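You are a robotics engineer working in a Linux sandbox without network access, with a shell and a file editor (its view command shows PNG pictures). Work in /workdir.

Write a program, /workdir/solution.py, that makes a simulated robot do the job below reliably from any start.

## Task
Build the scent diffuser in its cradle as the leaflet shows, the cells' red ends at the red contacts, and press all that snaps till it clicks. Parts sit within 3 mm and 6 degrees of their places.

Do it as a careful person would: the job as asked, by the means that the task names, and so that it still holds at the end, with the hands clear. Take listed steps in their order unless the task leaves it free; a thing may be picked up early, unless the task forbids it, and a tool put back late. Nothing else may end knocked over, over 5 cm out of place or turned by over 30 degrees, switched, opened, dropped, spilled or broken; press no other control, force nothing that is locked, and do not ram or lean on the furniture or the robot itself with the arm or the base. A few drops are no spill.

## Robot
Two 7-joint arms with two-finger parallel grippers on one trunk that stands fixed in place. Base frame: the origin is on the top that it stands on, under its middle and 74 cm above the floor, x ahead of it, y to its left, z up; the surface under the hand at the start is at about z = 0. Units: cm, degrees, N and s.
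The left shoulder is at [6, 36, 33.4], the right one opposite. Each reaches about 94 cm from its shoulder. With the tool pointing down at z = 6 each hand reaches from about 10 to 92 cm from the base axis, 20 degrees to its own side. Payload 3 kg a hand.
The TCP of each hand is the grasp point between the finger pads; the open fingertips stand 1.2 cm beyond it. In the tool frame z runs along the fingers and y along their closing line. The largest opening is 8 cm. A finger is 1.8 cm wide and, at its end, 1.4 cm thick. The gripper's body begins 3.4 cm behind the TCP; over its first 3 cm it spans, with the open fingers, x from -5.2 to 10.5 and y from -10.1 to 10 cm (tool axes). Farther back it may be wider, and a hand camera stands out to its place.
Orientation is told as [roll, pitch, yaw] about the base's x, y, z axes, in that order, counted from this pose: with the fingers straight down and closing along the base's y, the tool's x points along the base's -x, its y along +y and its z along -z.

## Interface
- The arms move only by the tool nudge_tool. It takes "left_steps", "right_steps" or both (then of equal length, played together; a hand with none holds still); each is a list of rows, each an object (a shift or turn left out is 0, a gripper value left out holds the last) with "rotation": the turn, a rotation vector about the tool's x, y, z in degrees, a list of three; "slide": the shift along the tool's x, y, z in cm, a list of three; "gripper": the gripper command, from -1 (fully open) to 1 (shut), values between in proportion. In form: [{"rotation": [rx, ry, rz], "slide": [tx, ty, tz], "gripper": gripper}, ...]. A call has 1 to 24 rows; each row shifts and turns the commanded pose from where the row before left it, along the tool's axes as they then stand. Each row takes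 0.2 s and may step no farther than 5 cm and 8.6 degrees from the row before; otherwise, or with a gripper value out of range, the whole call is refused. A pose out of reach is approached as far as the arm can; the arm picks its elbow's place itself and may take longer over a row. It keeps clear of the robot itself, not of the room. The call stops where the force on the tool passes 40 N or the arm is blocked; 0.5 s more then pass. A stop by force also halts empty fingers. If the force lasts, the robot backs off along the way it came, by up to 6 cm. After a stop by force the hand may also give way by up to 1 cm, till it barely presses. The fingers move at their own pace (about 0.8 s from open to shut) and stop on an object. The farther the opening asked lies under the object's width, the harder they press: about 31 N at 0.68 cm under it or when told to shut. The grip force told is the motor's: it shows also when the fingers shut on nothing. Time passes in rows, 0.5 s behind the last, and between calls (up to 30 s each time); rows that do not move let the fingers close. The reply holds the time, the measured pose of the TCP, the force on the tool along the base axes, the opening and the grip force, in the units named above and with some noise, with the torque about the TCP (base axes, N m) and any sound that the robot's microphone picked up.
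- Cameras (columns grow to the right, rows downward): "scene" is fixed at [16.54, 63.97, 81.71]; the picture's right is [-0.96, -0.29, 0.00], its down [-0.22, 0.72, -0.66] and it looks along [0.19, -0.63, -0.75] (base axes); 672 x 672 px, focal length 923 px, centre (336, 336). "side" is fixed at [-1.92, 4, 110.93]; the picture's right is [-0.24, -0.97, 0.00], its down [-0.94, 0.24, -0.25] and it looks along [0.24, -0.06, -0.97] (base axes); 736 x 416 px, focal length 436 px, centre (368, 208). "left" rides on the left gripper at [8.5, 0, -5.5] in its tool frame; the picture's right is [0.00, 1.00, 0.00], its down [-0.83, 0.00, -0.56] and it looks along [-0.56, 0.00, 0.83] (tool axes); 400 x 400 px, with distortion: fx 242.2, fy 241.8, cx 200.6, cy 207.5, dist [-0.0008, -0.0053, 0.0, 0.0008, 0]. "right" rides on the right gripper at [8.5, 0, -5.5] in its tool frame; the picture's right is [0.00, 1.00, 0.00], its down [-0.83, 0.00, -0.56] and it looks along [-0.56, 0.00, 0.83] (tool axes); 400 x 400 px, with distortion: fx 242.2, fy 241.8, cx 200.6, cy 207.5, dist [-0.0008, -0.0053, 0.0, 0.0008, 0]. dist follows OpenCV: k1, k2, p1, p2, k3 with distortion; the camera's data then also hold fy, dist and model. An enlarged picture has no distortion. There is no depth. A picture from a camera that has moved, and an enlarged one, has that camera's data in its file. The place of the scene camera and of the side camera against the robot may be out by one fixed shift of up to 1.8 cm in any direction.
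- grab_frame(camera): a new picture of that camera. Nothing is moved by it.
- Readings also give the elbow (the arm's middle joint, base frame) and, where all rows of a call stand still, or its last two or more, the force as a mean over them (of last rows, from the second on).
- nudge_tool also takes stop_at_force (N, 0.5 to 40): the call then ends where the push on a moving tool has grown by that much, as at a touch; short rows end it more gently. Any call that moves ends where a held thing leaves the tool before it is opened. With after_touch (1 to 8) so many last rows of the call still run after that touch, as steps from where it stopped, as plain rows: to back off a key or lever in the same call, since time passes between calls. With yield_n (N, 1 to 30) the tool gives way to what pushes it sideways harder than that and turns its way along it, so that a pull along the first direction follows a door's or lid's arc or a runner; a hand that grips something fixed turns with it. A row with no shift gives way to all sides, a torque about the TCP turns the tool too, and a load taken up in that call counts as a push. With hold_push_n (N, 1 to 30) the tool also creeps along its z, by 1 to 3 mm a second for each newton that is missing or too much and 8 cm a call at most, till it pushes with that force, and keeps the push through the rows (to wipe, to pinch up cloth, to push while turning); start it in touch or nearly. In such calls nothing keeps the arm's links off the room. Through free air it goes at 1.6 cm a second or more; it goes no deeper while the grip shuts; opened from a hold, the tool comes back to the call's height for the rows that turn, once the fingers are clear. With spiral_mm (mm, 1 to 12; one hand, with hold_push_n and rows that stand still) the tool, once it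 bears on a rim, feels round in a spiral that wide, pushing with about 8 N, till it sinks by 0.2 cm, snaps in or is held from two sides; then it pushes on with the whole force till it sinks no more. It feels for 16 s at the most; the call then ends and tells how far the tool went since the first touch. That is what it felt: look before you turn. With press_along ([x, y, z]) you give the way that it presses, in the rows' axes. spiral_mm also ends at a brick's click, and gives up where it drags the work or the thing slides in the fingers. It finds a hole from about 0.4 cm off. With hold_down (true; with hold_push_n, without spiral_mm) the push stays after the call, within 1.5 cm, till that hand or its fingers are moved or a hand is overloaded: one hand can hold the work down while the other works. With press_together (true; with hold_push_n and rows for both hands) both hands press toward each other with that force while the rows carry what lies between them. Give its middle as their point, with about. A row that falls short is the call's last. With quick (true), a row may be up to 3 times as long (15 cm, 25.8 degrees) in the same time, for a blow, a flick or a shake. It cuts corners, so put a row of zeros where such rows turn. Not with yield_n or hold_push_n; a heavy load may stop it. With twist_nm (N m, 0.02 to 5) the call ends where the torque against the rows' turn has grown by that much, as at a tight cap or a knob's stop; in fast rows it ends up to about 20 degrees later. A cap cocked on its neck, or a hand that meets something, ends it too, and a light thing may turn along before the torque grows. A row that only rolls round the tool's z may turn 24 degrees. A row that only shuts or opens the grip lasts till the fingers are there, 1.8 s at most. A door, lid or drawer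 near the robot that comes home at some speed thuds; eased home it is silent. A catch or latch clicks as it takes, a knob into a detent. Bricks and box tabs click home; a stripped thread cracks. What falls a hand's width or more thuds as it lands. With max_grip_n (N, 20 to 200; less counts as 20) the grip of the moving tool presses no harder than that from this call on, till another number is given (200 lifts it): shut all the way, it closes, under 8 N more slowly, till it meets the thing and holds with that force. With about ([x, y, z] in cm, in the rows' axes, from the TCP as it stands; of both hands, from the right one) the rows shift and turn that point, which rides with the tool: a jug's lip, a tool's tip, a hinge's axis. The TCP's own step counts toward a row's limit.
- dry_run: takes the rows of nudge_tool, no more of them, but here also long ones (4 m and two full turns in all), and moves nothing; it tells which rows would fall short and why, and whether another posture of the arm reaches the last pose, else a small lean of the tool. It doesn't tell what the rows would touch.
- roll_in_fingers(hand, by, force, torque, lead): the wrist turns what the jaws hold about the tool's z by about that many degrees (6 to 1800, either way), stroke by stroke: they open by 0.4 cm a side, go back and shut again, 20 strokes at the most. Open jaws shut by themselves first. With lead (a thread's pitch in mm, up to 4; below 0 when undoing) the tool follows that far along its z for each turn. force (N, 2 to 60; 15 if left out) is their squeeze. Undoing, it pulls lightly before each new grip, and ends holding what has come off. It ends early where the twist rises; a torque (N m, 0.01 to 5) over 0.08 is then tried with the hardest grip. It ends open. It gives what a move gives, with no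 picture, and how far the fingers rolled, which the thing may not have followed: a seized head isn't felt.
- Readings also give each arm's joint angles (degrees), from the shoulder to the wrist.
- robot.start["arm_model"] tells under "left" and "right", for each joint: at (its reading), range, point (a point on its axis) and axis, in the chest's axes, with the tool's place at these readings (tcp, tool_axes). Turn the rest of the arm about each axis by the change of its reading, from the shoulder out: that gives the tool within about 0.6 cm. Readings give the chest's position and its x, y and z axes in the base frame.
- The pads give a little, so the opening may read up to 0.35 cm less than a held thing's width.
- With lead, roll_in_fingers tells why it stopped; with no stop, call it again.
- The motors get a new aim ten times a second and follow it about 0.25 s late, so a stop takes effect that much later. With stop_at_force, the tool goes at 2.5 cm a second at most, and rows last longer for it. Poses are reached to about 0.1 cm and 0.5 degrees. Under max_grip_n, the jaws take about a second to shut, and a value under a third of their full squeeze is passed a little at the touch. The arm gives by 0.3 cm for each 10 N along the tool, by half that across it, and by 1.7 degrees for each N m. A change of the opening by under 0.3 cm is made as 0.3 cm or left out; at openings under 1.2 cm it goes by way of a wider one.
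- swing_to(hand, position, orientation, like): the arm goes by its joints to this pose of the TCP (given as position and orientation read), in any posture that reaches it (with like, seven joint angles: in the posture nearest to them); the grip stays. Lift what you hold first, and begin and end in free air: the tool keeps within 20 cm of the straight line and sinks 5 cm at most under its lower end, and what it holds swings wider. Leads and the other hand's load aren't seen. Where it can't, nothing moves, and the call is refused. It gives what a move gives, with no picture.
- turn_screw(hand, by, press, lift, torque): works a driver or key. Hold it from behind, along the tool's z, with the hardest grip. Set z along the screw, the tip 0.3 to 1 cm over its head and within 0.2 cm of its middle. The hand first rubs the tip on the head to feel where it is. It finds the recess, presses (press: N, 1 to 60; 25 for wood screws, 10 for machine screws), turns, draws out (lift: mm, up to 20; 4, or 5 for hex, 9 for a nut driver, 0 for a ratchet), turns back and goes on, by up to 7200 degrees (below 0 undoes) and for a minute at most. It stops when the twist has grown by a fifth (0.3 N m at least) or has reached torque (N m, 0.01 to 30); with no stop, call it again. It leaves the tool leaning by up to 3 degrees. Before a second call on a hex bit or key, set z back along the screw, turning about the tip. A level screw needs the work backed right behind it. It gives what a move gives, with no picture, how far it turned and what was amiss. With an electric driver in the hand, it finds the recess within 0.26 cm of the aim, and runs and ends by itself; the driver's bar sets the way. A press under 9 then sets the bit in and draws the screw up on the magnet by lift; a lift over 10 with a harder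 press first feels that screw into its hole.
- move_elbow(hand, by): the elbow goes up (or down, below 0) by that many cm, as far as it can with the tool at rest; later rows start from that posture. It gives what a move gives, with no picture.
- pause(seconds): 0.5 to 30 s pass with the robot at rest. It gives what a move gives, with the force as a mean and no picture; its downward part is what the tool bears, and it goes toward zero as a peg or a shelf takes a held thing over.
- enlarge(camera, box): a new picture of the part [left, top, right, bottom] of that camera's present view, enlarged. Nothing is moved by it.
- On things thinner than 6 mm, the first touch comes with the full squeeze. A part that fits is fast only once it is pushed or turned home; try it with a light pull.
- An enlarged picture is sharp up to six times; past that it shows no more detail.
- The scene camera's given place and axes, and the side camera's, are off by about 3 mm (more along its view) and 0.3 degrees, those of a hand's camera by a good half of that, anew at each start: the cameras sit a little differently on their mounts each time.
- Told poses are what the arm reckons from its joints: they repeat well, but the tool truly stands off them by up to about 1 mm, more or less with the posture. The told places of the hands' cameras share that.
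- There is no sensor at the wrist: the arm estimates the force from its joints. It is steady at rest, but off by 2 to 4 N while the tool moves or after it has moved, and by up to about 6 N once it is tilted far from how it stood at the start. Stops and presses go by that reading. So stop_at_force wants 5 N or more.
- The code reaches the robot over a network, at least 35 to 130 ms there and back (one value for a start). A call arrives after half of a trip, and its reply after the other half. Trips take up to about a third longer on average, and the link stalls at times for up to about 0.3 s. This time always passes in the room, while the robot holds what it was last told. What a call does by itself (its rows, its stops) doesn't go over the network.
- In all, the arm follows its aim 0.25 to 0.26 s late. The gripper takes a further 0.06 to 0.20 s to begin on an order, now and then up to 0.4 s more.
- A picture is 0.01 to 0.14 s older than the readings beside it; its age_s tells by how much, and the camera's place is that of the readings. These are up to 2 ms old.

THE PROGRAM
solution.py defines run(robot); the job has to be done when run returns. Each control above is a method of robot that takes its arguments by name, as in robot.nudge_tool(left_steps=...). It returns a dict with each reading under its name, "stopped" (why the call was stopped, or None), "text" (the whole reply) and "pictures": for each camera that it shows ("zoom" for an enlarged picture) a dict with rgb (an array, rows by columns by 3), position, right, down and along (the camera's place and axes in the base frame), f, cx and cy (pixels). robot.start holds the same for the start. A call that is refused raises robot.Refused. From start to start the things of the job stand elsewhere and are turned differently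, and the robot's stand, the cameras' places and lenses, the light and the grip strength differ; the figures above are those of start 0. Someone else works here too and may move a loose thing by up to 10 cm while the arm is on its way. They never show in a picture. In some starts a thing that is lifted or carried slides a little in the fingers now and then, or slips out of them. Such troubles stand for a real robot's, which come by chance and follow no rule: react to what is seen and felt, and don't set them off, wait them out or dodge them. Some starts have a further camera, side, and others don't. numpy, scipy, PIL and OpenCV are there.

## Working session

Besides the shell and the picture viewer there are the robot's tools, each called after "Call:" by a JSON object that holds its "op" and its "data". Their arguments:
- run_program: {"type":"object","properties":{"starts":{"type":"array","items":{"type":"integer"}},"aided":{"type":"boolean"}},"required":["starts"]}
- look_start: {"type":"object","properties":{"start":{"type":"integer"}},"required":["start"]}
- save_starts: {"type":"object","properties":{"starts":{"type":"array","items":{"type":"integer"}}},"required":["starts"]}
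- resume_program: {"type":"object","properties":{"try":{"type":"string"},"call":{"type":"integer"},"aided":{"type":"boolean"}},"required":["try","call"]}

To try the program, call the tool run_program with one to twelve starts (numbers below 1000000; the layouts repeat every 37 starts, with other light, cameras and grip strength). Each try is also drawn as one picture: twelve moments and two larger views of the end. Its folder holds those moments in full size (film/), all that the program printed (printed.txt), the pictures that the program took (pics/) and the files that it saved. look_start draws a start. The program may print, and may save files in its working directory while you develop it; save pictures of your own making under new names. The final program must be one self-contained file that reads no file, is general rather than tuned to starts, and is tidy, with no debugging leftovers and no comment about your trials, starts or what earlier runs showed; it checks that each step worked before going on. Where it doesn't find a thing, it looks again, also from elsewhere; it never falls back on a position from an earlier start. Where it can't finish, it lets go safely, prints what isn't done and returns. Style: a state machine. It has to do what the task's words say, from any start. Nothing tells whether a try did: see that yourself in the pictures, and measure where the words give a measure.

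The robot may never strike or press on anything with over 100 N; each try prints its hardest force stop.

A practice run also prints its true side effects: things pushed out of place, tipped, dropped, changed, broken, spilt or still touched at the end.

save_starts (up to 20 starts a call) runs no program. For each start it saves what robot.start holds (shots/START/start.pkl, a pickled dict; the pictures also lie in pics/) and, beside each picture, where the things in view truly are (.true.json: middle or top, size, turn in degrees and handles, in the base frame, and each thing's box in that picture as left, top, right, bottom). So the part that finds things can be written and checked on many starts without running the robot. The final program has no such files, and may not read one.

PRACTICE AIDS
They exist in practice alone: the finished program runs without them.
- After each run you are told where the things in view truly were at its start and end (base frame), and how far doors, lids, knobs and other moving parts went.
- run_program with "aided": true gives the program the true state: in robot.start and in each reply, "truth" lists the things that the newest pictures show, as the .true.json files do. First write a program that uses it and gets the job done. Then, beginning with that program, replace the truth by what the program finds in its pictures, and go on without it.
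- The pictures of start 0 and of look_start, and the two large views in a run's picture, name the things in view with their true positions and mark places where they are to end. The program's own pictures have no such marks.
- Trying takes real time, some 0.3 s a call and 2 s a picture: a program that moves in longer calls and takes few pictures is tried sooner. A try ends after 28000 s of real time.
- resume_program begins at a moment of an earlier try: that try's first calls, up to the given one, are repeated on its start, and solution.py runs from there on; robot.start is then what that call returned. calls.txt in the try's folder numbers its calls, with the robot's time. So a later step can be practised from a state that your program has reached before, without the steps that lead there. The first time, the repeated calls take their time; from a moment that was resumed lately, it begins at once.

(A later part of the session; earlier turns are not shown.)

Call:
{"op": "run_program", "data": {"starts": [137,118,130,131,135,141,111,112,115,153,142,150], "aided": true}}

```text
start 137: the program ran to its end; ended at 2015 s after 1841 calls; force stops 0; side effects: none; picture: runs/046_start137/film.png
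truly, at the start (base frame, cm): diffuser chassis middle [17.7, -18.0, 1.6], turned -33.0 degrees; small fan middle [49.8, -48.3, 0.5], turned -134.0 degrees; circuit board middle [46.0, -7.4, 1.4], turned -144.0 degrees; filter pad middle [31.4, -54.1, 0.5], turned 22.0 degrees; scented tube bundle middle [50.2, -63.6, 3.4], turned 84.0 degrees; fan retainer middle [36.4, -16.7, 0.5], turned -152.0 degrees; fan retainer middle [42.8, -35.3, 0.5], turned -72.0 degrees; battery cell middle [33.9, -10.7, 0.7], turned 111.0 degrees; battery cell middle [55.8, -7.6, 0.7], turned 88.0 degrees; diffuser cover middle [16.8, -57.5, 1.7], turned -57.0 degrees; battery hatch middle [25.9, -4.8, 0.8], turned 126.0 degrees; speed knob middle [20.1, -28.8, 0.8], turned -53.0 degrees; green key cap middle [47.1, -68.5, 0.6], turned 132.0 degrees; red key cap middle [51.5, -54.5, 0.6], turned -130.0 degrees; turret cup middle [42.6, -75.9, 1.7], turned -20.0 degrees; clear sleeve middle [40.4, -29.6, 2.8], turned -83.0 degrees
truly, at the end (base frame, cm): diffuser chassis middle [29.6, -36.0, 2.2], turned -90.0 degrees; small fan middle [29.6, -41.5, 2.6], turned 90.0 degrees; circuit board middle [29.6, -36.0, 4.0], turned -90.0 degrees; filter pad middle [29.6, -41.6, 4.9], turned -41.0 degrees; scented tube bundle middle [29.5, -41.6, 8.9], turned 54.0 degrees; fan retainer middle [31.2, -43.1, 3.6], turned 118.0 degrees; fan retainer middle [28.0, -39.9, 3.6], turned -45.0 degrees; battery cell middle [30.7, -30.4, 2.9], turned -90.0 degrees; battery cell middle [28.5, -30.4, 2.9], turned -90.0 degrees; diffuser cover middle [29.6, -36.0, 3.2], turned -90.0 degrees; battery hatch middle [29.6, -30.4, 4.8], turned 90.0 degrees; speed knob middle [30.4, -36.0, 5.3], turned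 5.0 degrees; green key cap middle [28.3, -34.9, 5.1], turned 177.0 degrees; red key cap middle [28.3, -37.1, 5.1], turned 48.0 degrees; turret cup middle [29.6, -41.5, 6.1], turned -90.0 degrees; clear sleeve middle [29.6, -41.5, 9.7], turned -151.0 degrees
The diffuser is built.

start 118: the program ran to its end; ended at 1530 s after 1536 calls; force stops 0; side effects: none; picture: runs/046_start118/film.png
truly, at the start (base frame, cm): diffuser chassis middle [14.6, 16.6, 1.6], turned 57.0 degrees; small fan middle [17.8, -1.7, 0.5], turned 157.0 degrees; circuit board middle [31.2, 27.9, 1.4], turned -94.0 degrees; filter pad middle [36.9, 0.1, 0.5], turned -164.0 degrees; scented tube bundle middle [30.2, -34.5, 3.4], turned 81.0 degrees; fan retainer middle [46.7, 24.6, 0.5], turned -121.0 degrees; fan retainer middle [47.7, 29.1, 0.5], turned -144.0 degrees; battery cell middle [41.1, 7.2, 0.7], turned 42.0 degrees; battery cell middle [43.7, -0.1, 0.7], turned -81.0 degrees; diffuser cover middle [28.5, -49.0, 1.7], turned -26.0 degrees; battery hatch middle [36.0, 18.4, 0.8], turned -55.0 degrees; speed knob middle [41.4, 36.4, 0.8], turned 9.0 degrees; green key cap middle [29.6, 17.1, 0.6], turned 61.0 degrees; red key cap middle [24.0, 3.6, 0.6], turned -53.0 degrees; turret cup middle [46.2, -40.1, 1.7], turned -114.0 degrees; clear sleeve middle [37.2, -16.9, 2.8], turned -20.0 degrees
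truly, at the end (base frame, cm): diffuser chassis middle [29.5, -6.0, 2.2], turned -90.0 degrees; circuit board middle [29.5, -6.0, 4.0], turned -90.0 degrees; filter pad middle [29.5, -11.5, 4.9], turned -34.0 degrees; scented tube bundle middle [29.5, -11.6, 8.9], turned 125.0 degrees; fan retainer middle [31.1, -13.1, 3.6], turned 149.0 degrees; fan retainer middle [27.9, -9.9, 3.6], turned 127.0 degrees; battery cell middle [28.4, -0.4, 2.9], turned -90.0 degrees; battery cell middle [30.6, -0.4, 2.9], turned -90.0 degrees; diffuser cover middle [29.5, -6.0, 3.2], turned -90.0 degrees; battery hatch middle [29.6, -0.4, 4.8], turned -90.0 degrees; speed knob middle [30.3, -6.0, 5.3], turned 129.0 degrees; green key cap middle [28.2, -4.9, 5.1], turned 152.0 degrees; red key cap middle [28.3, -7.1, 5.1], turned -142.0 degrees; turret cup middle [29.5, -11.5, 6.1], turned -90.0 degrees; clear sleeve middle [29.5, -11.5, 9.7], turned -145.0 degrees; vent cap middle [29.5, -11.5, 13.5], turned 54.0 degrees
The diffuser is built.

start 130: the program ran to its end; ended at 1530 s after 1600 calls; force stops 0; side effects: none; picture: runs/046_start130/film.png
truly, at the start (base frame, cm): diffuser chassis middle [26.1, 19.6, 1.6], turned -167.0 degrees; small fan middle [50.4, -22.1, 0.5], turned 97.0 degrees; circuit board middle [45.7, 29.2, 1.4], turned -153.0 degrees; filter pad middle [39.1, -17.4, 0.5], turned -115.0 degrees; scented tube bundle middle [40.7, -42.6, 3.4], turned 95.0 degrees; fan retainer middle [24.4, 11.3, 0.5], turned -98.0 degrees; fan retainer middle [54.3, 28.2, 0.5], turned 50.0 degrees; battery cell middle [39.2, 7.9, 0.7], turned 133.0 degrees; battery cell middle [40.0, -5.8, 0.7], turned -138.0 degrees; diffuser cover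 middle [23.1, -26.5, 1.7], turned -48.0 degrees; battery hatch middle [41.8, 18.0, 0.8], turned -123.0 degrees; speed knob middle [48.7, 18.5, 0.8], turned 13.0 degrees; green key cap middle [47.1, -12.8, 0.6], turned -86.0 degrees; red key cap middle [44.2, 2.9, 0.6], turned 88.0 degrees; turret cup middle [41.9, -29.2, 1.7], turned -157.0 degrees; clear sleeve middle [52.0, -34.6, 2.8], turned -71.0 degrees
truly, at the end (base frame, cm): diffuser chassis middle [29.6, -6.0, 2.2], turned -90.0 degrees; small fan middle [29.6, -11.5, 2.6], turned -90.0 degrees; circuit board middle [29.5, -6.0, 4.0], turned -90.0 degrees; filter pad middle [29.6, -11.5, 4.9], turned -81.0 degrees; scented tube bundle middle [29.5, -11.4, 8.9], turned -90.0 degrees; fan retainer middle [31.2, -13.1, 3.6], turned -54.0 degrees; battery cell middle [28.5, -0.4, 2.9], turned -90.0 degrees; battery cell middle [30.7, -0.4, 2.9], turned -90.0 degrees; diffuser cover middle [29.6, -6.0, 3.2], turned -90.0 degrees; battery hatch middle [29.6, -0.4, 4.8], turned -90.0 degrees; speed knob middle [30.3, -6.0, 5.3], turned -78.0 degrees; green key cap middle [28.2, -4.9, 5.1], turned -11.0 degrees; red key cap middle [28.2, -7.1, 5.1], turned 43.0 degrees; turret cup middle [29.5, -11.5, 6.1], turned -162.0 degrees; clear sleeve middle [29.5, -11.5, 9.7], turned 62.0 degrees; vent cap middle [29.5, -11.5, 13.5], turned -162.0 degrees
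The diffuser is built.

start 131: the program ran to its end; ended at 484 s after 381 calls; force stops 0; side effects: none; picture: runs/046_start131/film.png
truly, at the start (base frame, cm): diffuser chassis middle [25.8, -19.2, 1.6], turned 172.0 degrees; small fan middle [19.4, -35.8, 0.5], turned 75.0 degrees; circuit board middle [29.9, -5.6, 1.4], turned 74.0 degrees; filter pad middle [28.8, -72.5, 0.5], turned 53.0 degrees; scented tube bundle middle [39.9, -68.6, 3.4], turned 111.0 degrees; fan retainer middle [44.6, -11.7, 0.5], turned -161.0 degrees; fan retainer middle [17.1, -11.1, 0.5], turned -17.0 degrees; battery cell middle [43.8, -21.4, 0.9], turned 20.0 degrees; battery cell middle [49.0, -22.1, 1.0], turned -100.0 degrees; diffuser cover middle [18.2, -60.7, 1.7], turned 93.0 degrees; battery hatch middle [53.0, -7.6, 0.8], turned 44.0 degrees; speed knob middle [48.4, -14.0, 0.8], turned 55.0 degrees; green key cap middle [46.5, -8.4, 0.6], turned -39.0 degrees; red key cap middle [39.4, -26.2, 0.6], turned -76.0 degrees; turret cup middle [37.9, -57.6, 1.7], turned 128.0 degrees; clear sleeve middle [50.2, -76.2, 2.8], turned -169.0 degrees
truly, at the end (base frame, cm): diffuser chassis middle [29.5, -35.9, 2.2], turned -90.0 degrees; small fan middle [19.4, -35.8, 0.5], turned 75.0 degrees; circuit board middle [29.9, -5.6, 1.4], turned 74.0 degrees; filter pad middle [28.8, -72.5, 0.5], turned 53.0 degrees; scented tube bundle middle [39.9, -68.6, 3.4], turned 111.0 degrees; battery cell middle [43.8, -21.4, 0.9], turned 20.0 degrees; battery cell middle [49.0, -22.1, 1.0], turned -100.0 degrees; diffuser cover middle [18.2, -60.7, 1.7], turned 93.0 degrees; battery hatch middle [53.0, -7.6, 0.8], turned 44.0 degrees; speed knob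 middle [48.4, -14.0, 0.8], turned 55.0 degrees; green key cap middle [46.5, -8.4, 0.6], turned -39.0 degrees; red key cap middle [39.4, -26.2, 0.6], turned -76.0 degrees; turret cup middle [37.9, -57.6, 1.7], turned 128.0 degrees; clear sleeve middle [50.2, -76.2, 2.8], turned -169.0 degrees; vent cap middle [49.5, -41.0, 1.0], turned 26.0 degrees; open wedge tube middle [36.5, 62.7, 3.2], turned -90.0 degrees
Not done: fan, fan retainer, fan retainer, circuit board, cell, cell, cover, battery hatch, red key cap, green key cap, speed knob, filter pad, turret cup, tube bundle, clear sleeve, vent cap

start 135: the program ran to its end; ended at 2529 s after 2723 calls; force stops 0; side effects: none; picture: runs/046_start135/film.png
truly, at the start (base frame, cm): diffuser chassis middle [11.3, 23.0, 1.6], turned -171.0 degrees; small fan middle [30.3, 31.3, 0.5], turned -167.0 degrees; circuit board middle [24.4, 46.0, 1.4], turned -169.0 degrees; filter pad middle [56.8, -23.9, 0.5], turned 93.0 degrees; scented tube bundle middle [40.6, -22.6, 3.4], turned 98.0 degrees; fan retainer middle [20.7, -1.5, 0.5], turned 103.0 degrees; fan retainer middle [23.0, 12.0, 0.5], turned 95.0 degrees; battery cell middle [39.9, 18.8, 0.7], turned 149.0 degrees; battery cell middle [40.5, 9.6, 0.7], turned -77.0 degrees; diffuser cover middle [14.5, -10.2, 1.7], turned 159.0 degrees; battery hatch middle [40.3, 39.0, 0.8], turned 103.0 degrees; speed knob middle [41.6, 24.4, 0.8], turned -129.0 degrees; green key cap middle [53.7, -5.6, 0.6], turned 21.0 degrees; red key cap middle [30.6, 18.9, 0.6], turned -17.0 degrees; turret cup middle [28.8, -39.8, 1.7], turned -166.0 degrees; clear sleeve middle [43.6, -4.1, 2.8], turned -41.0 degrees
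truly, at the end (base frame, cm): diffuser chassis middle [29.4, 4.1, 2.2], turned -90.0 degrees; small fan middle [29.4, -1.4, 2.6], turned -90.0 degrees; circuit board middle [29.4, 4.1, 4.0], turned -91.0 degrees; filter pad middle [29.5, -1.5, 4.9], turned 139.0 degrees; scented tube bundle middle [29.4, -1.3, 8.9], turned -90.0 degrees; battery cell middle [28.3, 9.7, 3.0], turned -90.0 degrees; battery cell middle [30.5, 9.7, 2.9], turned -90.0 degrees; diffuser cover middle [29.4, 4.1, 3.2], turned -90.0 degrees; battery hatch middle [29.4, 9.7, 4.8], turned 90.0 degrees; speed knob middle [30.2, 4.1, 5.3], turned 21.0 degrees; turret cup middle [29.5, -1.4, 6.1], turned -90.0 degrees; clear sleeve middle [54.3, -12.4, 2.7], turned 143.0 degrees; vent cap middle [37.5, -14.5, 1.0], turned 130.0 degrees
Not done: clear sleeve, vent cap

start 141: the program ran to its end; ended at 1472 s after 1471 calls; force stops 0; side effects: none; picture: runs/046_start141/film.png
truly, at the start (base frame, cm): diffuser chassis middle [24.5, 34.1, 1.6], turned 29.0 degrees; small fan middle [38.4, 28.2, 0.5], turned -46.0 degrees; circuit board middle [35.4, 4.1, 1.4], turned -73.0 degrees; filter pad middle [22.0, -17.5, 0.5], turned -157.0 degrees; scented tube bundle middle [48.5, -29.9, 3.4], turned 109.0 degrees; fan retainer middle [34.4, -2.6, 0.5], turned -175.0 degrees; fan retainer middle [20.6, 16.7, 0.5], turned -143.0 degrees; battery cell middle [32.7, 16.1, 0.7], turned 5.0 degrees; battery cell middle [41.7, 22.5, 0.7], turned -167.0 degrees; diffuser cover middle [8.7, -20.2, 1.7], turned -178.0 degrees; battery hatch middle [52.4, 32.0, 0.8], turned -65.0 degrees; speed knob middle [33.9, -9.4, 0.8], turned -8.0 degrees; green key cap middle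 [15.0, -4.3, 0.6], turned -145.0 degrees; red key cap middle [8.2, 16.2, 0.6], turned -130.0 degrees; turret cup middle [29.0, -30.5, 1.7], turned -14.0 degrees; clear sleeve middle [44.0, -15.3, 2.8], turned 46.0 degrees
truly, at the end (base frame, cm): diffuser chassis middle [24.5, -0.9, 2.2], turned -90.0 degrees; small fan middle [24.5, -6.4, 2.6], turned -90.0 degrees; circuit board middle [24.5, -0.9, 4.0], turned -90.0 degrees; filter pad middle [24.5, -6.5, 4.9], turned -78.0 degrees; scented tube bundle middle [24.6, -6.4, 8.9], turned -162.0 degrees; fan retainer middle [26.1, -8.0, 3.6], turned 154.0 degrees; fan retainer middle [22.9, -4.8, 3.6], turned -8.0 degrees; battery cell middle [25.6, 4.7, 2.9], turned -90.0 degrees; battery cell middle [23.4, 4.7, 2.9], turned -89.0 degrees; diffuser cover middle [24.5, -0.9, 3.2], turned -90.0 degrees; battery hatch middle [24.5, 4.7, 4.8], turned -90.0 degrees; speed knob middle [25.3, -0.9, 5.3], turned -24.0 degrees; green key cap middle [23.2, 0.2, 5.1], turned -14.0 degrees; red key cap middle [23.2, -2.0, 5.1], turned 51.0 degrees; turret cup middle [24.5, -6.4, 6.1], turned 125.0 degrees; clear sleeve middle [24.5, -6.4, 9.7], turned -133.0 degrees
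The diffuser is built.

start 111: the program ran to its end; ended at 1447 s after 1421 calls; force stops 0; side effects: none; picture: runs/046_start111/film.png
truly, at the start (base frame, cm): diffuser chassis middle [15.6, 13.9, 1.6], turned 117.0 degrees; small fan middle [48.7, 0.5, 0.5], turned 138.0 degrees; circuit board middle [31.3, 12.1, 1.4], turned -80.0 degrees; filter pad middle [10.3, -16.5, 0.5], turned -90.0 degrees; scented tube bundle middle [47.0, -35.9, 3.4], turned 119.0 degrees; fan retainer middle [42.5, -5.5, 0.5], turned -102.0 degrees; fan retainer middle [53.1, 12.9, 0.5], turned -128.0 degrees; battery cell middle [43.0, 8.9, 0.7], turned 102.0 degrees; battery cell middle [42.7, 16.7, 0.7], turned 81.0 degrees; diffuser cover middle [30.3, -39.5, 1.7], turned 75.0 degrees; battery hatch middle [53.3, 27.5, 0.8], turned -177.0 degrees; speed knob middle [47.1, -11.5, 0.8], turned -176.0 degrees; green key cap middle [51.7, 18.9, 0.6], turned -67.0 degrees; red key cap middle [36.6, -0.7, 0.6], turned 150.0 degrees; turret cup middle [59.2, -31.3, 1.7], turned 145.0 degrees; clear sleeve middle [43.7, -20.0, 2.8], turned -44.0 degrees
truly, at the end (base frame, cm): diffuser chassis middle [29.5, -6.0, 2.2], turned -90.0 degrees; small fan middle [29.6, -11.5, 2.6], turned 90.0 degrees; circuit board middle [29.5, -6.0, 4.0], turned -89.0 degrees; scented tube bundle middle [29.5, -11.4, 8.9], turned -90.0 degrees; fan retainer middle [27.9, -9.9, 3.6], turned 68.0 degrees; battery cell middle [28.4, -0.4, 2.9], turned -90.0 degrees; battery cell middle [30.6, -0.4, 2.9], turned -90.0 degrees; diffuser cover middle [29.5, -6.0, 3.2], turned -90.0 degrees; battery hatch middle [29.6, -0.4, 4.8], turned 90.0 degrees; speed knob middle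 [30.3, -6.0, 5.3], turned 153.0 degrees; green key cap middle [28.2, -5.0, 5.1], turned -82.0 degrees; red key cap middle [28.3, -7.2, 5.1], turned -136.0 degrees; turret cup middle [29.5, -11.5, 6.1], turned 126.0 degrees; clear sleeve middle [29.5, -11.5, 9.7], turned 68.0 degrees; vent cap middle [29.5, -11.5, 13.5], turned -162.0 degrees
The diffuser is built.

start 112: the program ran to its end; ended at 2076 s after 1989 calls; force stops 0; side effects: none; picture: runs/046_start112/film.png
truly, at the start (base frame, cm): diffuser chassis middle [18.2, -15.2, 1.6], turned 14.0 degrees; small fan middle [38.2, -41.3, 0.5], turned 14.0 degrees; circuit board middle [50.1, -23.3, 1.4], turned -69.0 degrees; filter pad middle [44.8, -69.8, 0.5], turned -24.0 degrees; scented tube bundle middle [29.8, -83.6, 3.4], turned 64.0 degrees; fan retainer middle [44.2, -46.9, 0.5], turned -12.0 degrees; fan retainer middle [32.3, -34.2, 0.5], turned 114.0 degrees; battery cell middle [33.6, -24.9, 0.7], turned -125.0 degrees; battery cell middle [45.6, -37.2, 0.7], turned -169.0 degrees; diffuser cover middle [12.0, -64.2, 1.7], turned -6.0 degrees; battery hatch middle [59.9, -14.6, 0.8], turned 32.0 degrees; speed knob middle [38.8, -52.4, 0.8], turned -37.0 degrees; green key cap middle [44.5, -13.4, 0.6], turned -141.0 degrees; red key cap middle [18.4, -47.8, 0.6], turned -83.0 degrees; turret cup middle [48.8, -52.7, 1.7], turned -91.0 degrees; clear sleeve middle [34.9, -68.1, 2.8], turned 90.0 degrees
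truly, at the end (base frame, cm): diffuser chassis middle [29.5, -46.0, 2.2], turned -90.0 degrees; small fan middle [29.6, -51.5, 2.6], turned 0.0 degrees; circuit board middle [29.6, -46.1, 4.0], turned -90.0 degrees; filter pad middle [29.5, -51.5, 4.9], turned -65.0 degrees; scented tube bundle middle [29.8, -83.6, 3.4], turned 64.0 degrees; battery cell middle [30.6, -40.4, 2.9], turned -90.0 degrees; battery cell middle [28.4, -40.4, 2.9], turned -90.0 degrees; diffuser cover middle [29.5, -46.0, 3.2], turned -90.0 degrees; battery hatch middle [29.6, -40.4, 4.8], turned -90.0 degrees; speed knob middle [30.4, -46.1, 5.3], turned -7.0 degrees; green key cap middle [28.3, -45.0, 5.1], turned 99.0 degrees; red key cap middle [28.3, -47.2, 5.1], turned -99.0 degrees; turret cup middle [29.5, -51.5, 6.1], turned -162.0 degrees; clear sleeve middle [34.9, -68.1, 2.8], turned 90.0 degrees; vent cap middle [44.1, -84.3, 1.0], turned 31.0 degrees
Not done: tube bundle, clear sleeve, vent cap

start 115: the program ran to its end; ended at 1334 s after 1394 calls; force stops 0; side effects: none; picture: runs/046_start115/film.png
truly, at the start (base frame, cm): diffuser chassis middle [15.9, 14.4, 1.6], turned -31.0 degrees; small fan middle [49.5, -10.2, 0.5], turned -20.0 degrees; circuit board middle [42.5, 19.3, 1.4], turned 74.0 degrees; filter pad middle [49.5, -22.9, 0.5], turned 169.0 degrees; scented tube bundle middle [41.8, -28.8, 3.4], turned 116.0 degrees; fan retainer middle [21.1, -15.3, 0.5], turned 93.0 degrees; fan retainer middle [37.5, -4.3, 0.5], turned 23.0 degrees; battery cell middle [45.1, 4.2, 0.7], turned -123.0 degrees; battery cell middle [56.8, 13.7, 0.7], turned -82.0 degrees; diffuser cover middle [12.4, -13.7, 1.7], turned -81.0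 degrees; battery hatch middle [57.1, 25.9, 0.8], turned -176.0 degrees; speed knob middle [31.4, 24.9, 0.8], turned -155.0 degrees; green key cap middle [35.6, 8.2, 0.6], turned -7.0 degrees; red key cap middle [45.4, -41.0, 0.6], turned 167.0 degrees; turret cup middle [32.6, -27.6, 1.7], turned 82.0 degrees; clear sleeve middle [39.8, -12.8, 2.8], turned -92.0 degrees
truly, at the end (base frame, cm): diffuser chassis middle [29.5, -5.9, 2.2], turned -90.0 degrees; small fan middle [29.5, -11.5, 2.6], turned -90.0 degrees; circuit board middle [29.5, -5.9, 4.0], turned -91.0 degrees; filter pad middle [29.5, -11.4, 4.9], turned -42.0 degrees; scented tube bundle middle [29.5, -11.5, 8.9], turned 126.0 degrees; battery cell middle [30.6, -0.3, 2.9], turned -90.0 degrees; battery cell middle [28.4, -0.3, 2.9], turned -90.0 degrees; diffuser cover middle [29.5, -5.9, 3.2], turned -90.0 degrees; battery hatch middle [29.6, -0.3, 4.8], turned 90.0 degrees; speed knob middle [30.3, -5.9, 5.3], turned 174.0 degrees; green key cap middle [28.2, -4.8, 5.1], turned 6.0 degrees; red key cap middle [28.2, -7.0, 5.1], turned 121.0 degrees; turret cup middle [29.5, -11.4, 6.1], turned 53.0 degrees; clear sleeve middle [29.5, -11.4, 9.7], turned -111.0 degrees; vent cap middle [29.5, -11.4, 13.5], turned -91.0 degrees
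The diffuser is built.

start 153: the program ran to its end; ended at 1913 s after 2001 calls; force stops 0; side effects: none; picture: runs/046_start153/film.png
truly, at the start (base frame, cm): diffuser chassis middle [29.9, -11.2, 1.6], turned -90.0 degrees; small fan middle [39.1, 4.3, 0.5], turned 174.0 degrees; circuit board middle [39.9, -10.7, 1.4], turned -95.0 degrees; filter pad middle [28.7, -55.0, 0.5], turned 47.0 degrees; scented tube bundle middle [39.7, -69.8, 3.4], turned 110.0 degrees; fan retainer middle [57.3, -7.9, 0.5], turned -89.0 degrees; fan retainer middle [37.2, -25.4, 0.5], turned 41.0 degrees; battery cell middle [44.0, -18.3, 0.7], turned 65.0 degrees; battery cell middle [43.9, -36.2, 0.7], turned -100.0 degrees; diffuser cover middle [22.9, -68.6, 1.7], turned -166.0 degrees; battery hatch middle [12.4, -19.8, 0.8], turned 135.0 degrees; speed knob middle [36.6, -16.8, 0.8], turned -24.0 degrees; green key cap middle [37.0, -43.2, 0.6], turned 32.0 degrees; red key cap middle [44.6, -41.4, 0.6], turned -82.0 degrees; turret cup middle [15.8, -53.8, 1.7], turned 76.0 degrees; clear sleeve middle [42.7, -58.0, 2.8], turned -90.0 degrees
truly, at the end (base frame, cm): diffuser chassis middle [29.6, -36.0, 2.2], turned -90.0 degrees; small fan middle [29.5, -41.5, 2.6], turned 90.0 degrees; circuit board middle [29.6, -36.1, 4.0], turned -90.0 degrees; filter pad middle [17.5, 87.4, 0.5], turned -108.0 degrees; scented tube bundle middle [39.7, -69.8, 3.4], turned 110.0 degrees; fan retainer middle [31.2, -43.1, 3.6], turned 149.0 degrees; fan retainer middle [28.0, -39.9, 3.6], turned 11.0 degrees; battery cell middle [28.5, -30.4, 2.9], turned -90.0 degrees; battery cell middle [30.7, -30.4, 2.9], turned -90.0 degrees; diffuser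 cover middle [29.6, -36.0, 3.2], turned -90.0 degrees; battery hatch middle [29.5, -30.4, 4.8], turned 90.0 degrees; speed knob middle [30.4, -36.1, 5.3], turned 126.0 degrees; green key cap middle [28.3, -35.0, 5.1], turned -29.0 degrees; red key cap middle [28.3, -37.2, 5.1], turned -112.0 degrees; turret cup middle [15.8, -53.8, 1.7], turned 76.0 degrees; clear sleeve middle [42.7, -58.0, 2.8], turned -90.0 degrees
Not done: filter pad, turret cup, tube bundle, clear sleeve, vent cap

start 142: the program ran to its end; ended at 1827 s after 1719 calls; force stops 1, the hardest at 44 N; side effects: none; picture: runs/046_start142/film.png
truly, at the start (base frame, cm): diffuser chassis middle [27.7, 34.0, 1.6], turned -74.0 degrees; small fan middle [21.9, 13.8, 0.5], turned 125.0 degrees; circuit board middle [39.5, 47.9, 1.4], turned -51.0 degrees; filter pad middle [38.4, 16.0, 0.5], turned 110.0 degrees; scented tube bundle middle [28.7, -28.3, 3.4], turned 55.0 degrees; fan retainer middle [36.7, 20.8, 0.5], turned -20.0 degrees; fan retainer middle [43.9, 30.2, 0.5], turned 44.0 degrees; battery cell middle [38.2, 27.4, 0.7], turned -48.0 degrees; battery cell middle [45.7, 40.2, 0.7], turned -93.0 degrees; diffuser cover middle [11.0, -15.9, 1.7], turned -57.0 degrees; battery hatch middle [58.4, 37.5, 0.8], turned -113.0 degrees; speed knob middle [45.6, 34.1, 0.8], turned -95.0 degrees; green key cap middle [41.9, 2.4, 0.6], turned -162.0 degrees; red key cap middle [43.7, 10.3, 0.6], turned -34.0 degrees; turret cup middle [50.0, -20.5, 1.7], turned 175.0 degrees; clear sleeve middle [40.6, -27.2, 2.8], turned -139.0 degrees
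truly, at the end (base frame, cm): diffuser chassis middle [29.5, 9.1, 2.2], turned -90.0 degrees; small fan middle [29.6, 3.6, 2.6], turned 0.0 degrees; circuit board middle [29.6, 9.1, 4.0], turned -90.0 degrees; filter pad middle [29.6, 3.5, 4.9], turned -110.0 degrees; scented tube bundle middle [29.6, 3.5, 8.9], turned 126.0 degrees; fan retainer middle [31.1, 2.0, 3.6], turned -5.0 degrees; fan retainer middle [27.9, 5.2, 3.6], turned -16.0 degrees; battery cell middle [30.6, 14.7, 2.9], turned -90.0 degrees; battery cell middle [28.4, 14.7, 3.0], turned -90.0 degrees; diffuser cover middle [29.5, 9.1, 3.2], turned -90.0 degrees; battery hatch middle [29.5, 14.7, 4.8], turned 90.0 degrees; speed knob middle [30.4, 9.0, 5.3], turned -21.0 degrees; green key cap middle [28.3, 10.2, 5.1], turned 167.0 degrees; red key cap middle [28.3, 8.0, 5.1], turned -95.0 degrees; turret cup middle [29.5, 3.6, 6.1], turned -90.0 degrees; clear sleeve middle [29.5, 3.6, 9.7], turned -98.0 degrees
The diffuser is built.

start 150: the program ran to its end; ended at 1599 s after 1645 calls; force stops 0; side effects: none; picture: runs/046_start150/film.png
truly, at the start (base frame, cm): diffuser chassis middle [32.4, 31.6, 1.6], turned -98.0 degrees; small fan middle [42.1, 5.5, 0.5], turned 0.0 degrees; circuit board middle [41.1, 34.3, 1.4], turned 114.0 degrees; filter pad middle [29.6, -11.4, 0.5], turned 29.0 degrees; scented tube bundle middle [31.4, -25.4, 3.4], turned 108.0 degrees; fan retainer middle [34.9, 0.3, 0.5], turned 117.0 degrees; fan retainer middle [32.3, 10.1, 0.5], turned -18.0 degrees; battery cell middle [42.2, -2.7, 0.7], turned 62.0 degrees; battery cell middle [46.8, 12.6, 0.7], turned -122.0 degrees; diffuser cover middle [14.0, 4.1, 1.7],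 turned -84.0 degrees; battery hatch middle [3.6, 15.4, 0.8], turned 5.0 degrees; speed knob middle [11.2, -15.2, 0.8], turned 25.0 degrees; green key cap middle [31.1, 3.2, 0.6], turned 3.0 degrees; red key cap middle [19.7, -16.4, 0.6], turned 5.0 degrees; turret cup middle [20.5, -34.4, 1.7], turned -90.0 degrees; clear sleeve middle [42.6, -13.3, 2.8], turned 109.0 degrees
truly, at the end (base frame, cm): diffuser chassis middle [24.5, 4.0, 2.2], turned -90.0 degrees; small fan middle [24.5, -1.4, 2.6], turned 90.0 degrees; circuit board middle [24.5, 4.0, 4.0], turned -89.0 degrees; filter pad middle [24.6, -1.4, 4.9], turned 9.0 degrees; scented tube bundle middle [24.5, -1.6, 8.9], turned 55.0 degrees; fan retainer middle [26.1, -3.1, 3.6], turned 103.0 degrees; fan retainer middle [22.9, 0.1, 3.6], turned -63.0 degrees; battery cell middle [25.6, 9.6, 2.9], turned -90.0 degrees; battery cell middle [23.4, 9.6, 2.9], turned -90.0 degrees; diffuser cover middle [24.5, 4.0, 3.2], turned -90.0 degrees; battery hatch middle [24.5, 9.6, 4.8], turned -90.0 degrees; speed knob middle [25.3, 4.0, 5.3], turned -76.0 degrees; green key cap middle [23.2, 5.1, 5.1], turned 110.0 degrees; red key cap middle [23.2, 2.9, 5.1], turned -24.0 degrees; turret cup middle [24.5, -1.5, 6.1], turned 126.0 degrees; clear sleeve middle [24.5, -1.5, 9.7], turned -83.0 degrees
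The diffuser is built.
```

```bash
cd /workdir && python dev/dig.py 046_start131 046_start135 046_start112 046_start153 046_start142
```

```text
##### /workdir/runs/046_start131
1fan !! approach: no way to the place call 126 t 137 [22.05,-70.42,44.01] w8.01 | meet the robot's body; short by 3.0 cm and 0.0 degrees
1fan !! approach: no way to the place call 132 t 142 [22.11,70.44,43.98] w8.01 | meet the other arm; short by 6.1 cm and 0.0 degrees
   ...
1fan !! plan: no way to take the part call 155 t 180 [22.11,70.44,43.98] w8.01
1fan !! approach: no way to the place call 207 t 249 [22.2,70.48,44.1] w8.01 | meet the other arm; short by 3.3 cm and 0.0 degrees
1fan !! approach: no way to the place call 214 t 260 [22.2,70.48,44.1] w8.01 | meet the other arm; short by 13.7 cm and 0.0 degrees
   ...
1fan !! plan: no way to take the part call 231 t 296 [22.2,70.48,44.1] w8.01
1fan !! approach: no way to the place call 287 t 364 [22.08,-70.33,43.99] w8.01 | meet the robot's body; short by 2.7 cm and 0.0 degrees
1fan !! approach: no way to the place call 293 t 369 [22.08,70.34,43.98] w8.01 | meet the other arm; short by 3.2 cm and 0.0 degrees
   ...
1fan !! plan: no way to take the part call 316 t 404 [22.08,70.34,43.98] w8.01
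1fan !! approach: no way to the place call 372 t 470 [22.14,-70.3,44.] w8.01 | meet the robot's body; short by 3.2 cm and 0.0 degrees
1fan !! approach: no way to the place call 378 t 475 [22.13,70.4,44.03] w8.01 | meet the other arm; short by 4.0 cm and 0.0 degrees
1fan END todo 16 call 381 t 484 real 1025
##### /workdir/runs/046_start135
0chas !! grasp: the fingers didn't get round the part call 65 t 86 [16.48,23.85,5.94] w7.99 | 003_chassis_approach_at s0 s0.59 n1273
0chas ~ moved #85 grasp chassis [11.3 23. 1.6] y-171.0 t0 -> [10.8 23.6 1.6] y-180.0 t2
0chas ~ slid #94 t116.5 (held 4.9s) set_down [-4.47 0.87 3.16] -> [-1.74 0.8 6.23] [11.8 23.4 8.4] y-179.0 t43 w5.44 tcp[16.25 23.71 13.15]
0chas ~ moved #95 set_down clear sleeve [43.6 -4.1 2.8] y-41.0 t90 -> [ 54.5 -12.5 2.8] y143.0 t90
0chas ~ slid #97 t125.2 (held 13.6s) set_down [-1.74 0.8 6.23] -> [-4.06 0.69 3.66] [ 48.3 -40.9 2.9] y146.0 t9 w5.4 tcp[ 52.82 -43.71 4.32]
0chas ~ slid #102 t129.9 (held 18.3s) set_down [-4.06 0.69 3.66] -> [-4.34 0.69 3. ] [ 48.4 -41. 1.7] y146.0 t4 w5.4 tcp[ 52.89 -43.78 2.4 ]
12pad ~ moved #893 approach filter pad [ 56.8 -23.9 0.5] y93.0 t0 -> [ 55.5 -24.8 0.5] y93.0 t0
12pad ~ moved #894 approach filter pad [ 55.5 -24.8 0.5] y93.0 t0 -> [ 54.3 -25.7 0.5] y90.0 t0
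   ...
12pad !! approach: the filter pad is not where it was call 897 t 923 [56.55,-23.84,5.16] w7.99 | 083_pad_approach_at s0.21 s0.21 n248
12pad ~ moved #898 recover filter pad [ 51.3 -27.9 0.5] y96.0 t0 -> [ 50.5 -28.5 0.5] y95.0 t0
15slee !! approach: the clear sleeve is not where it was call 1153 t 1165 [54.66,-14.3,9.76] w7.97 | 104_sleeve_approach_at s0. s0.13 n483
15slee !! approach: the clear sleeve is not where it was call 1266 t 1268 [54.78,-12.51,9.75] w7.97 | 105_sleeve_approach_at s0. s0.18 n527
15slee !! try_on: the clear sleeve is not where it was call 1408 t 1382 [53.02,-14.49,10.86] w5.47 | 109_cap_try_on_at s0.13 n4 s0.13 n415
15slee !! try_on: the clear sleeve is not where it was call 1568 t 1519 [50.76,-11.35,10.71] w5.45 | 114_cap_try_on_at s0.07 n4 s0.07 n429
   ...
15slee !! approach: the clear sleeve is not where it was call 1855 t 1778 [52.89,-16.83,9.79] w7.97 | 121_sleeve_approach_at s0. s0.06 n527
15slee !! try_on: the clear sleeve is not where it was call 1996 t 1896 [54.,-12.91,10.82] w5.45 | 125_cap_try_on_at s0.18 n4 s0.18 n409
15slee !! approach: the clear sleeve is not where it was call 2125 t 2007 [54.16,-12.22,9.8] w7.96 | 127_sleeve_approach_at s0. s0.09 n527
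15slee !! approach: the clear sleeve is not where it was call 2238 t 2113 [54.77,-12.51,9.75] w7.99 | 128_sleeve_approach_at s0. s0.18 n526
   ...
15slee !! try_on: the clear sleeve is not where it was call 2603 t 2432 [54.19,-13.31,10.75] w5.42 | 134_cap_try_on_at s0.10 n4 s0.10 n410
15slee !! plan: this step has taken too many tries call 2723 t 2529 None
15slee END todo 2 call 2723 t 2529 real 3022
##### /workdir/runs/046_start112
9cap ~ moved #691 grasp red key cap [ 18.4 -47.8 0.6] y-83.0 t0 -> [ 17.9 -49.7 0.6] y-83.0 t0
14bund !! approach: the tube bundle is not where it was call 961 t 943 [36.59,53.38,8.23] w8.0 | 095_bundle_approach_at s0. s0.27 n656
14bund !! approach: the tube bundle is not where it was call 1039 t 1039 [36.47,59.2,8.25] w8.0 | 099_bundle_approach_at s0. s0.30 n504
   ...
14bund !! plan: no way to take the part call 1317 t 1332 None
14bund !! plan: no way to take the part call 1413 t 1438 None
   ...
14bund END todo 3 call 1989 t 2076 real 2572
##### /workdir/runs/046_start153
0chas ~ slid #103 t108.7 (held 21.8s) insert [-0.41 0.05 -0.07] -> [-0.53 -0.08 0.13] [ 29.5 -36. 2.2] y-90.0 t0 w6.5 tcp[ 29.58 -35.47 2.33]
7cove !! carry: no way to the place call 635 t 611 [22.06,70.38,43.87] w5.8 | meet the other arm; short by 4.0 cm and 0.0 degrees; another
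12pad !! carry: no way to the place call 1018 t 1010 [22.04,70.26,44.17] w2.83 | meet the other arm; short by 10.0 cm and 0.0 degrees; anothe
   ...
12pad !! plan: no way to take the part call 1203 t 1171 [17.42,87.43,5.8] w8.01
12pad !! carry: no way to the place call 1296 t 1264 [22.11,70.35,43.93] w2.83 | meet the other arm; short by 7.7 cm and 0.0 degrees; another
12pad !! carry: no way to the place call 1307 t 1270 [22.11,70.35,43.93] w2.83 | meet the other arm; short by 7.9 cm and 0.0 degrees; another
   ...
12pad !! plan: no way to take the part call 1430 t 1372 [20.7,83.88,5.67] w8.01
12pad !! carry: no way to the place call 1523 t 1469 [22.1,70.51,43.99] w2.83 | meet the other arm; short by 7.7 cm and 0.0 degrees; another
12pad !! carry: no way to the place call 1534 t 1476 [22.1,70.51,43.99] w2.83 | meet the other arm; short by 10.0 cm and 0.0 degrees; anothe
   ...
12pad !! plan: no way to take the part call 1655 t 1580 [17.59,87.54,5.73] w8.01
12pad !! carry: no way to the place call 1745 t 1676 [22.13,70.3,43.9] w2.83 | meet the other arm; short by 9.9 cm and 0.0 degrees; another
12pad !! carry: no way to the place call 1756 t 1683 [22.13,70.29,43.9] w2.83 | meet the other arm; short by 9.0 cm and 0.0 degrees; another
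   ...
12pad !! plan: no way to take the part call 1877 t 1787 [20.9,80.37,5.77] w8.01
12pad !! carry: no way to the place call 1970 t 1883 [22.27,70.34,43.96] w2.83 | meet the other arm; short by 7.7 cm and 0.0 degrees; another
12pad !! carry: no way to the place call 1981 t 1889 [22.27,70.34,43.96] w2.83 | meet the other arm; short by 10.0 cm and 0.0 degrees; anothe
12pad END todo 5 call 2001 t 1913 real 2671
##### /workdir/runs/046_start142
0chas ~ slid #82 t104.6 (held 6.1s) carry [ 0.61 -0.04 0.02] -> [-0.86 2.05 9.54] [31.8 28.7 1.8] y-82.0 t1 w0.0 tcp[34.43 25.64 10.72]
0chas ~ moved #82 carry fan retainer [36.7 20.8 0.5] y-20.0 t0 -> [37.7 20.4 0.5] y-21.0 t0
0chas !! carry: the hand was stopped on its way call 82 t 105 [34.43,25.64,10.72] w0.0
0chas ~ slid #199 t249.5 (held 5.6s) carry [ 0.53 0.02 -0.06] -> [-0.51 -0.58 9.08] [ 52.7 -32.5 1.6] y-140.0 t0 w0.0 tcp[ 51.89 -32.36 10.68]
0chas !! carry: the hand was stopped on its way call 199 t 250 [51.89,-32.36,10.68] w0.0
0chas ~ slid #274 t347.2 (held 6.8s) carry [ 0.63 0.05 -0.02] -> [ 2.94 -2.05 6.76] [48.3 -8.4 1.6] y-109.0 t0 w0.0 tcp[47.21 -4.99 8.36]
0chas !! carry: the hand was stopped on its way call 274 t 347 [47.21,-4.99,8.36] w0.0
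7cove # 837 push 15 row 4 (left hand): the force on the tool passed its limit at 44 N (the readings are from after the stop) {'heard': 'snap'} F[ 0.5 0.6 -1.4] w5.8 off[-0.02 -0.07 -0.07]
8hatc ~ slid #869 t948.9 (held 3.2s) carry [0.5 0.02 1.29] -> [1.71 0.11 6.03] [58.5 37.6 0.8] y-113.0 t0 w0.0 tcp[58.45 37.51 7.07]
8hatc !! carry: the hand was stopped on its way call 869 t 949 [58.45,37.51,7.07] w0.0
15slee TRIAL [-0.01] [37.62 22.88 2.8 ] y-11 t180
15slee TRIAL [-0.01, 0.11] [40.82 26.48 2.8 ] y-23 t0
15slee ~ slid #1650 t1757.9 (held 40.1s) insert [0.01 0. 2.58] -> [ 0.05 -0.02 2.31] [29.6 3.6 9.7] y-98.0 t0 w5.51 tcp[29.59 3.64 12.01]
16cap END todo 0 call 1719 t 1826 real 2486
```

```bash
cd /workdir && sed -n '/== step 1 /,$p' runs/046_start131/log.txt | cut -c1-260 | head -30; echo; sed -n '/== step 12 /,$p' runs/046_start153/log.txt | cut -c1-260 | head -48
```

```text
== step 1 fan call 112 t 114 real 380
  plan fan right cost 15.0 at [ 19.43 -35.75   1.98] yaw 51 lean 46 final False call 112
     dry 9 row 9 (row 9: the arm would meet the robot's body; short by 3.0 cm and 0.0 degrees
     dry 10 row 10 (row 10: the arm would meet the robot's body; short by 3.0 cm and 0.0 degrees
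     dry 9 row 9 (row 9: the arm would meet the robot's body; short by 3.0 cm and 0.0 degrees
     dry 9 row 9 (row 9: the arm would meet the robot's body; short by 3.0 cm and 0.0 degrees
     dry 9 row 9 (row 9: the arm would meet the robot's body; short by 3.0 cm and 0.0 degrees
     dry 10 row 10 (row 10: the arm would meet the robot's body; short by 3.0 cm and 0.0 degrees
  !! approach: no way to the place call 126 t 137 (array([ 22.05, -70.42,  44.01]), 8.01, [-49.4, -33.7, -12.3, 134.5, -6.9, 78.4, 6.8])
  plan fan left cost 3.4 at [ 19.43 -35.75   1.7 ] yaw 9 lean 38 final False call 126
     dry 13 row 13 (row 13: the arm would meet the robot's body; short by 3.8 cm and 0.0 degrees
     dry 13 row 12, 13 (row 12: the arm would meet the other arm; short by 6.1 cm and 0.0 degrees
  !! approach: no way to the place call 132 t 142 (array([22.11, 70.44, 43.98]), 8.01, [-63.5, -32.6, -1.1, 134.5, -0.6, 78.0, 0.8])
  plan fan left cost 6.6 at [ 19.43 -35.75   1.7 ] yaw 1 lean 38 final False call 132
     dry 14 row 14 (row 14: the arm would meet the robot's body; short by 3.7 cm and 0.0 degrees
     dry 13 row 13 (row 13: the arm would meet the robot's body; short by 3.7 cm and 0.0 degrees
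     dry 14 row 14 (row 14: the arm would meet the robot's body; short by 3.7 cm and 0.0 degrees
     dry 13 row 11, 13 (row 11: the arm would meet the other arm; short by 3.1 cm and 0.0 degrees
     dry 14 row 12, 13, 14 (row 12: the arm would meet the other arm; short by 11.4 cm and 0.0 degrees
     dry 14 row 12, 13, 14 (row 12: the arm would meet the other arm; short by 13.9 cm and 0.0 degrees
  !! approach: no way to the place call 139 t 152 (array([22.11, 70.44, 43.98]), 8.01, [-63.5, -32.6, -1.1, 134.5, -0.6, 78.0, 0.8])
  plan fan left cost 9.7 at [ 19.42 -34.75   1.7 ] yaw 1 lean 38 final False call 139
     dry 14 row 14 (row 14: the arm would meet the robot's body; short by 3.7 cm and 0.0 degrees
     dry 13 row 13 (row 13: the arm would meet the robot's body; short by 3.7 cm and 0.0 degrees
     dry 14 row 14 (row 14: the arm would meet the robot's body; short by 3.7 cm and 0.0 degrees
     dry 13 row 13 (row 13: the arm would meet the robot's body; short by 3.7 cm and 0.0 degrees
     dry 13 row 12, 13 (row 12: the arm would meet the other arm; short by 5.8 cm and 0.0 degrees
     dry 14 row 12, 13, 14 (row 12: the arm would meet the other arm; short by 13.6 cm and 0.0 degrees
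  !! approach: no way to the place call 146 t 158 (array([22.11, 70.44, 43.98]), 8.01, [-63.5, -32.6, -1.1, 134.5, -0.6, 78.0, 0.8])
  plan fan left cost 13.5 at [ 19.56 -34.75   1.7 ] yaw -7 lean 38 final False call 146

== step 12 filter pad call 927 t 910 real 1331
  plan pad right cost 0.4 at [ 28.83 -54.94   1.54] yaw -45 lean 15 final False call 927
    086_pad_approach_at s0.66 n249 p4 d[-0.1  -0.12 -0.04  0.02 -0.01 -0.  ]
    087_pad_carry_held s0.60 n209 p4 d[-0.07  0.02  0.04 -0.84 -0.55 -0.  ]
  carry cost 10.3 stage [35. -7.  0.] [-48.2, 10.5, 7.1, 163.1, 0.2, 21.2, 3.7]
    088_pad_set_down_held s0.64 n208 p4 d[-0.01 -0.09 -0.04  0.33 -0.02  0.  ]
     # 969  row 5 (right hand): touch  F[ 1.7  1.1 -1.7] w2.86
    TRUE filter pad [-29.     5.41  -0.1 ] y-117 t0 
  plan pad left cost 0.1 at [35.   -7.    1.81] yaw -120 lean 8 final True call 972
    089_pad_approach_at s0.68 n231 p4 d[-0.09 -0.07 -0.07 -0.16  0.09 -0.  ]
    090_pad_carry_held s0.58 n215 p4 d[0.11 0.08 0.03 0.66 0.05 0.  ]
     dry 8 row 5, 6, 7 (row 5: the arm would meet the other arm; short by 3.1 cm and 4.0 degrees; another posture of the arm reache
     dry 8 row 5, 6, 7, 8 (row 5: the arm would meet the other arm; short by 3.3 cm and 0.0 degrees; another posture of the arm rea
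     dry 8 row 5, 6, 7, 8 (row 5: the arm would meet the other arm; short by 6.1 cm and 0.0 degrees; another posture of the arm rea
     dry 8 row 5, 6, 7, 8 (row 5: the arm would meet the other arm; short by 5.7 cm and 0.0 degrees; another posture of the arm rea
     dry 10 row 7, 8, 9 (row 7: the arm would meet the other arm; short by 4.8 cm and 0.0 degrees; another posture of the arm reache
     dry 8 row 5, 6, 7, 8 (row 5: the arm would meet the other arm; short by 5.7 cm and 0.0 degrees; another posture of the arm rea
     dry 16 row 13, 14, 15 (row 13: the arm would meet the other arm; short by 7.1 cm and 0.0 degrees; another posture of the arm re
     dry 16 row 13, 14, 15 (row 13: the arm would meet the other arm; short by 7.7 cm and 0.0 degrees; another posture of the arm re
     dry 15 row 12, 13, 14 (row 12: the arm would meet the other arm; short by 9.6 cm and 0.0 degrees; another posture of the arm re
     dry 15 row 12, 13, 14, 15 (row 12: the arm would meet the other arm; short by 7.3 cm and 0.0 degrees; another posture of the ar
     dry 15 row 12, 13, 14, 15 (row 12: the arm would meet the other arm; short by 8.0 cm and 0.0 degrees; another posture of the ar
     dry 15 row 12, 13, 14, 15 (row 12: the arm would meet the other arm; short by 10.0 cm and 0.0 degrees; another posture of the a
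  !! carry: no way to the place call 1018 t 1010 (array([22.04, 70.26, 44.17]), 2.83, [-47.7, -34.2, -13.4, 134.4, -7.9, 78.9, 7.5])
    091_pad_carry_held s0.60 n216 p4 d[-0.05  0.02 -0.04 -0.4  -0.17  0.  ]
     dry 16 row 13 (row 13: the arm would meet the other arm; short by 6.0 cm and 0.0 degrees; another posture of the arm reaches th
     dry 16 row 13 (row 13: the arm would meet the other arm; short by 8.6 cm and 0.0 degrees; another posture of the arm reaches th
     dry 15 row 12 (row 12: the arm would meet the other arm; short by 9.4 cm and 0.0 degrees; another posture of the arm reaches th
     dry 15 row 12, 13, 14 (row 12: the arm would meet the other arm; short by 6.1 cm and 0.0 degrees; another posture of the arm re
     dry 15 row 12 (row 12: the arm would meet the other arm; short by 7.8 cm and 0.0 degrees; another posture of the arm reaches th
     dry 15 row 12 (row 12: the arm would meet the other arm; short by 8.8 cm and 0.0 degrees; another posture of the arm reaches th
  !! carry: no way to the place call 1029 t 1016 (array([22.03, 70.26, 44.19]), 2.83, [-47.7, -34.2, -13.4, 134.4, -8.0, 78.9, 7.5])
    092_pad_carry_held s0.61 n215 p4 d[ 0.01 -0.01  0.02  0.21  0.03  0.  ]
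     dry 16 row 13, 14, 15, 16 (row 13: the arm would meet the other arm; short by 8.4 cm and 0.0 degrees; another posture of the ar
     dry 16 row 13, 14, 15, 16 (row 13: the arm would meet the other arm; short by 9.9 cm and 0.0 degrees; another posture of the ar
     dry 15 row 12, 13, 14, 15 (row 12: the arm would meet the other arm; short by 9.3 cm and 0.0 degrees; another posture of the ar
     dry 15 row 12, 13, 14, 15 (row 12: the arm would meet the other arm; short by 9.5 cm and 0.0 degrees; another posture of the ar
     dry 15 row 12, 13, 14, 15 (row 12: the arm would meet the other arm; short by 10.0 cm and 0.0 degrees; another posture of the a
     dry 15 row 12, 13, 14, 15 (row 12: the arm would meet the other arm; short by 10.4 cm and 0.0 degrees; another posture of the a
  !! carry: no way to the place call 1040 t 1023 (array([22.03, 70.26, 44.19]), 2.83, [-47.7, -34.2, -13.4, 134.4, -8.0, 78.9, 7.5])
    093_pad_carry_held s0.61 n215 p4 d[-0.   -0.    0.   -0.   -0.01  0.  ]
     dry 16 row 13 (row 13: the arm would meet the other arm; short by 6.0 cm and 0.0 degrees; another posture of the arm reaches th
     dry 16 row 13 (row 13: the arm would meet the other arm; short by 8.8 cm and 0.0 degrees; another posture of the arm reaches th
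     dry 15 row 12 (row 12: the arm would meet the other arm; short by 10.8 cm and 0.0 degrees; another posture of the arm reaches t
     dry 15 row 12 (row 12: the arm would meet the other arm; short by 4.7 cm and 0.0 degrees; another posture of the arm reaches th
     dry 15 row 12 (row 12: the arm would meet the other arm; short by 7.8 cm and 0.0 degrees; another posture of the arm reaches th
     dry 15 row 12 (row 12: the arm would meet the other arm; short by 8.8 cm and 0.0 degrees; another posture of the arm reaches th
  !! carry: no way to the place call 1051 t 1029 (array([22.03, 70.26, 44.19]), 2.83, [-47.7, -34.2, -13.4, 134.4, -8.0, 78.9, 7.5])
```

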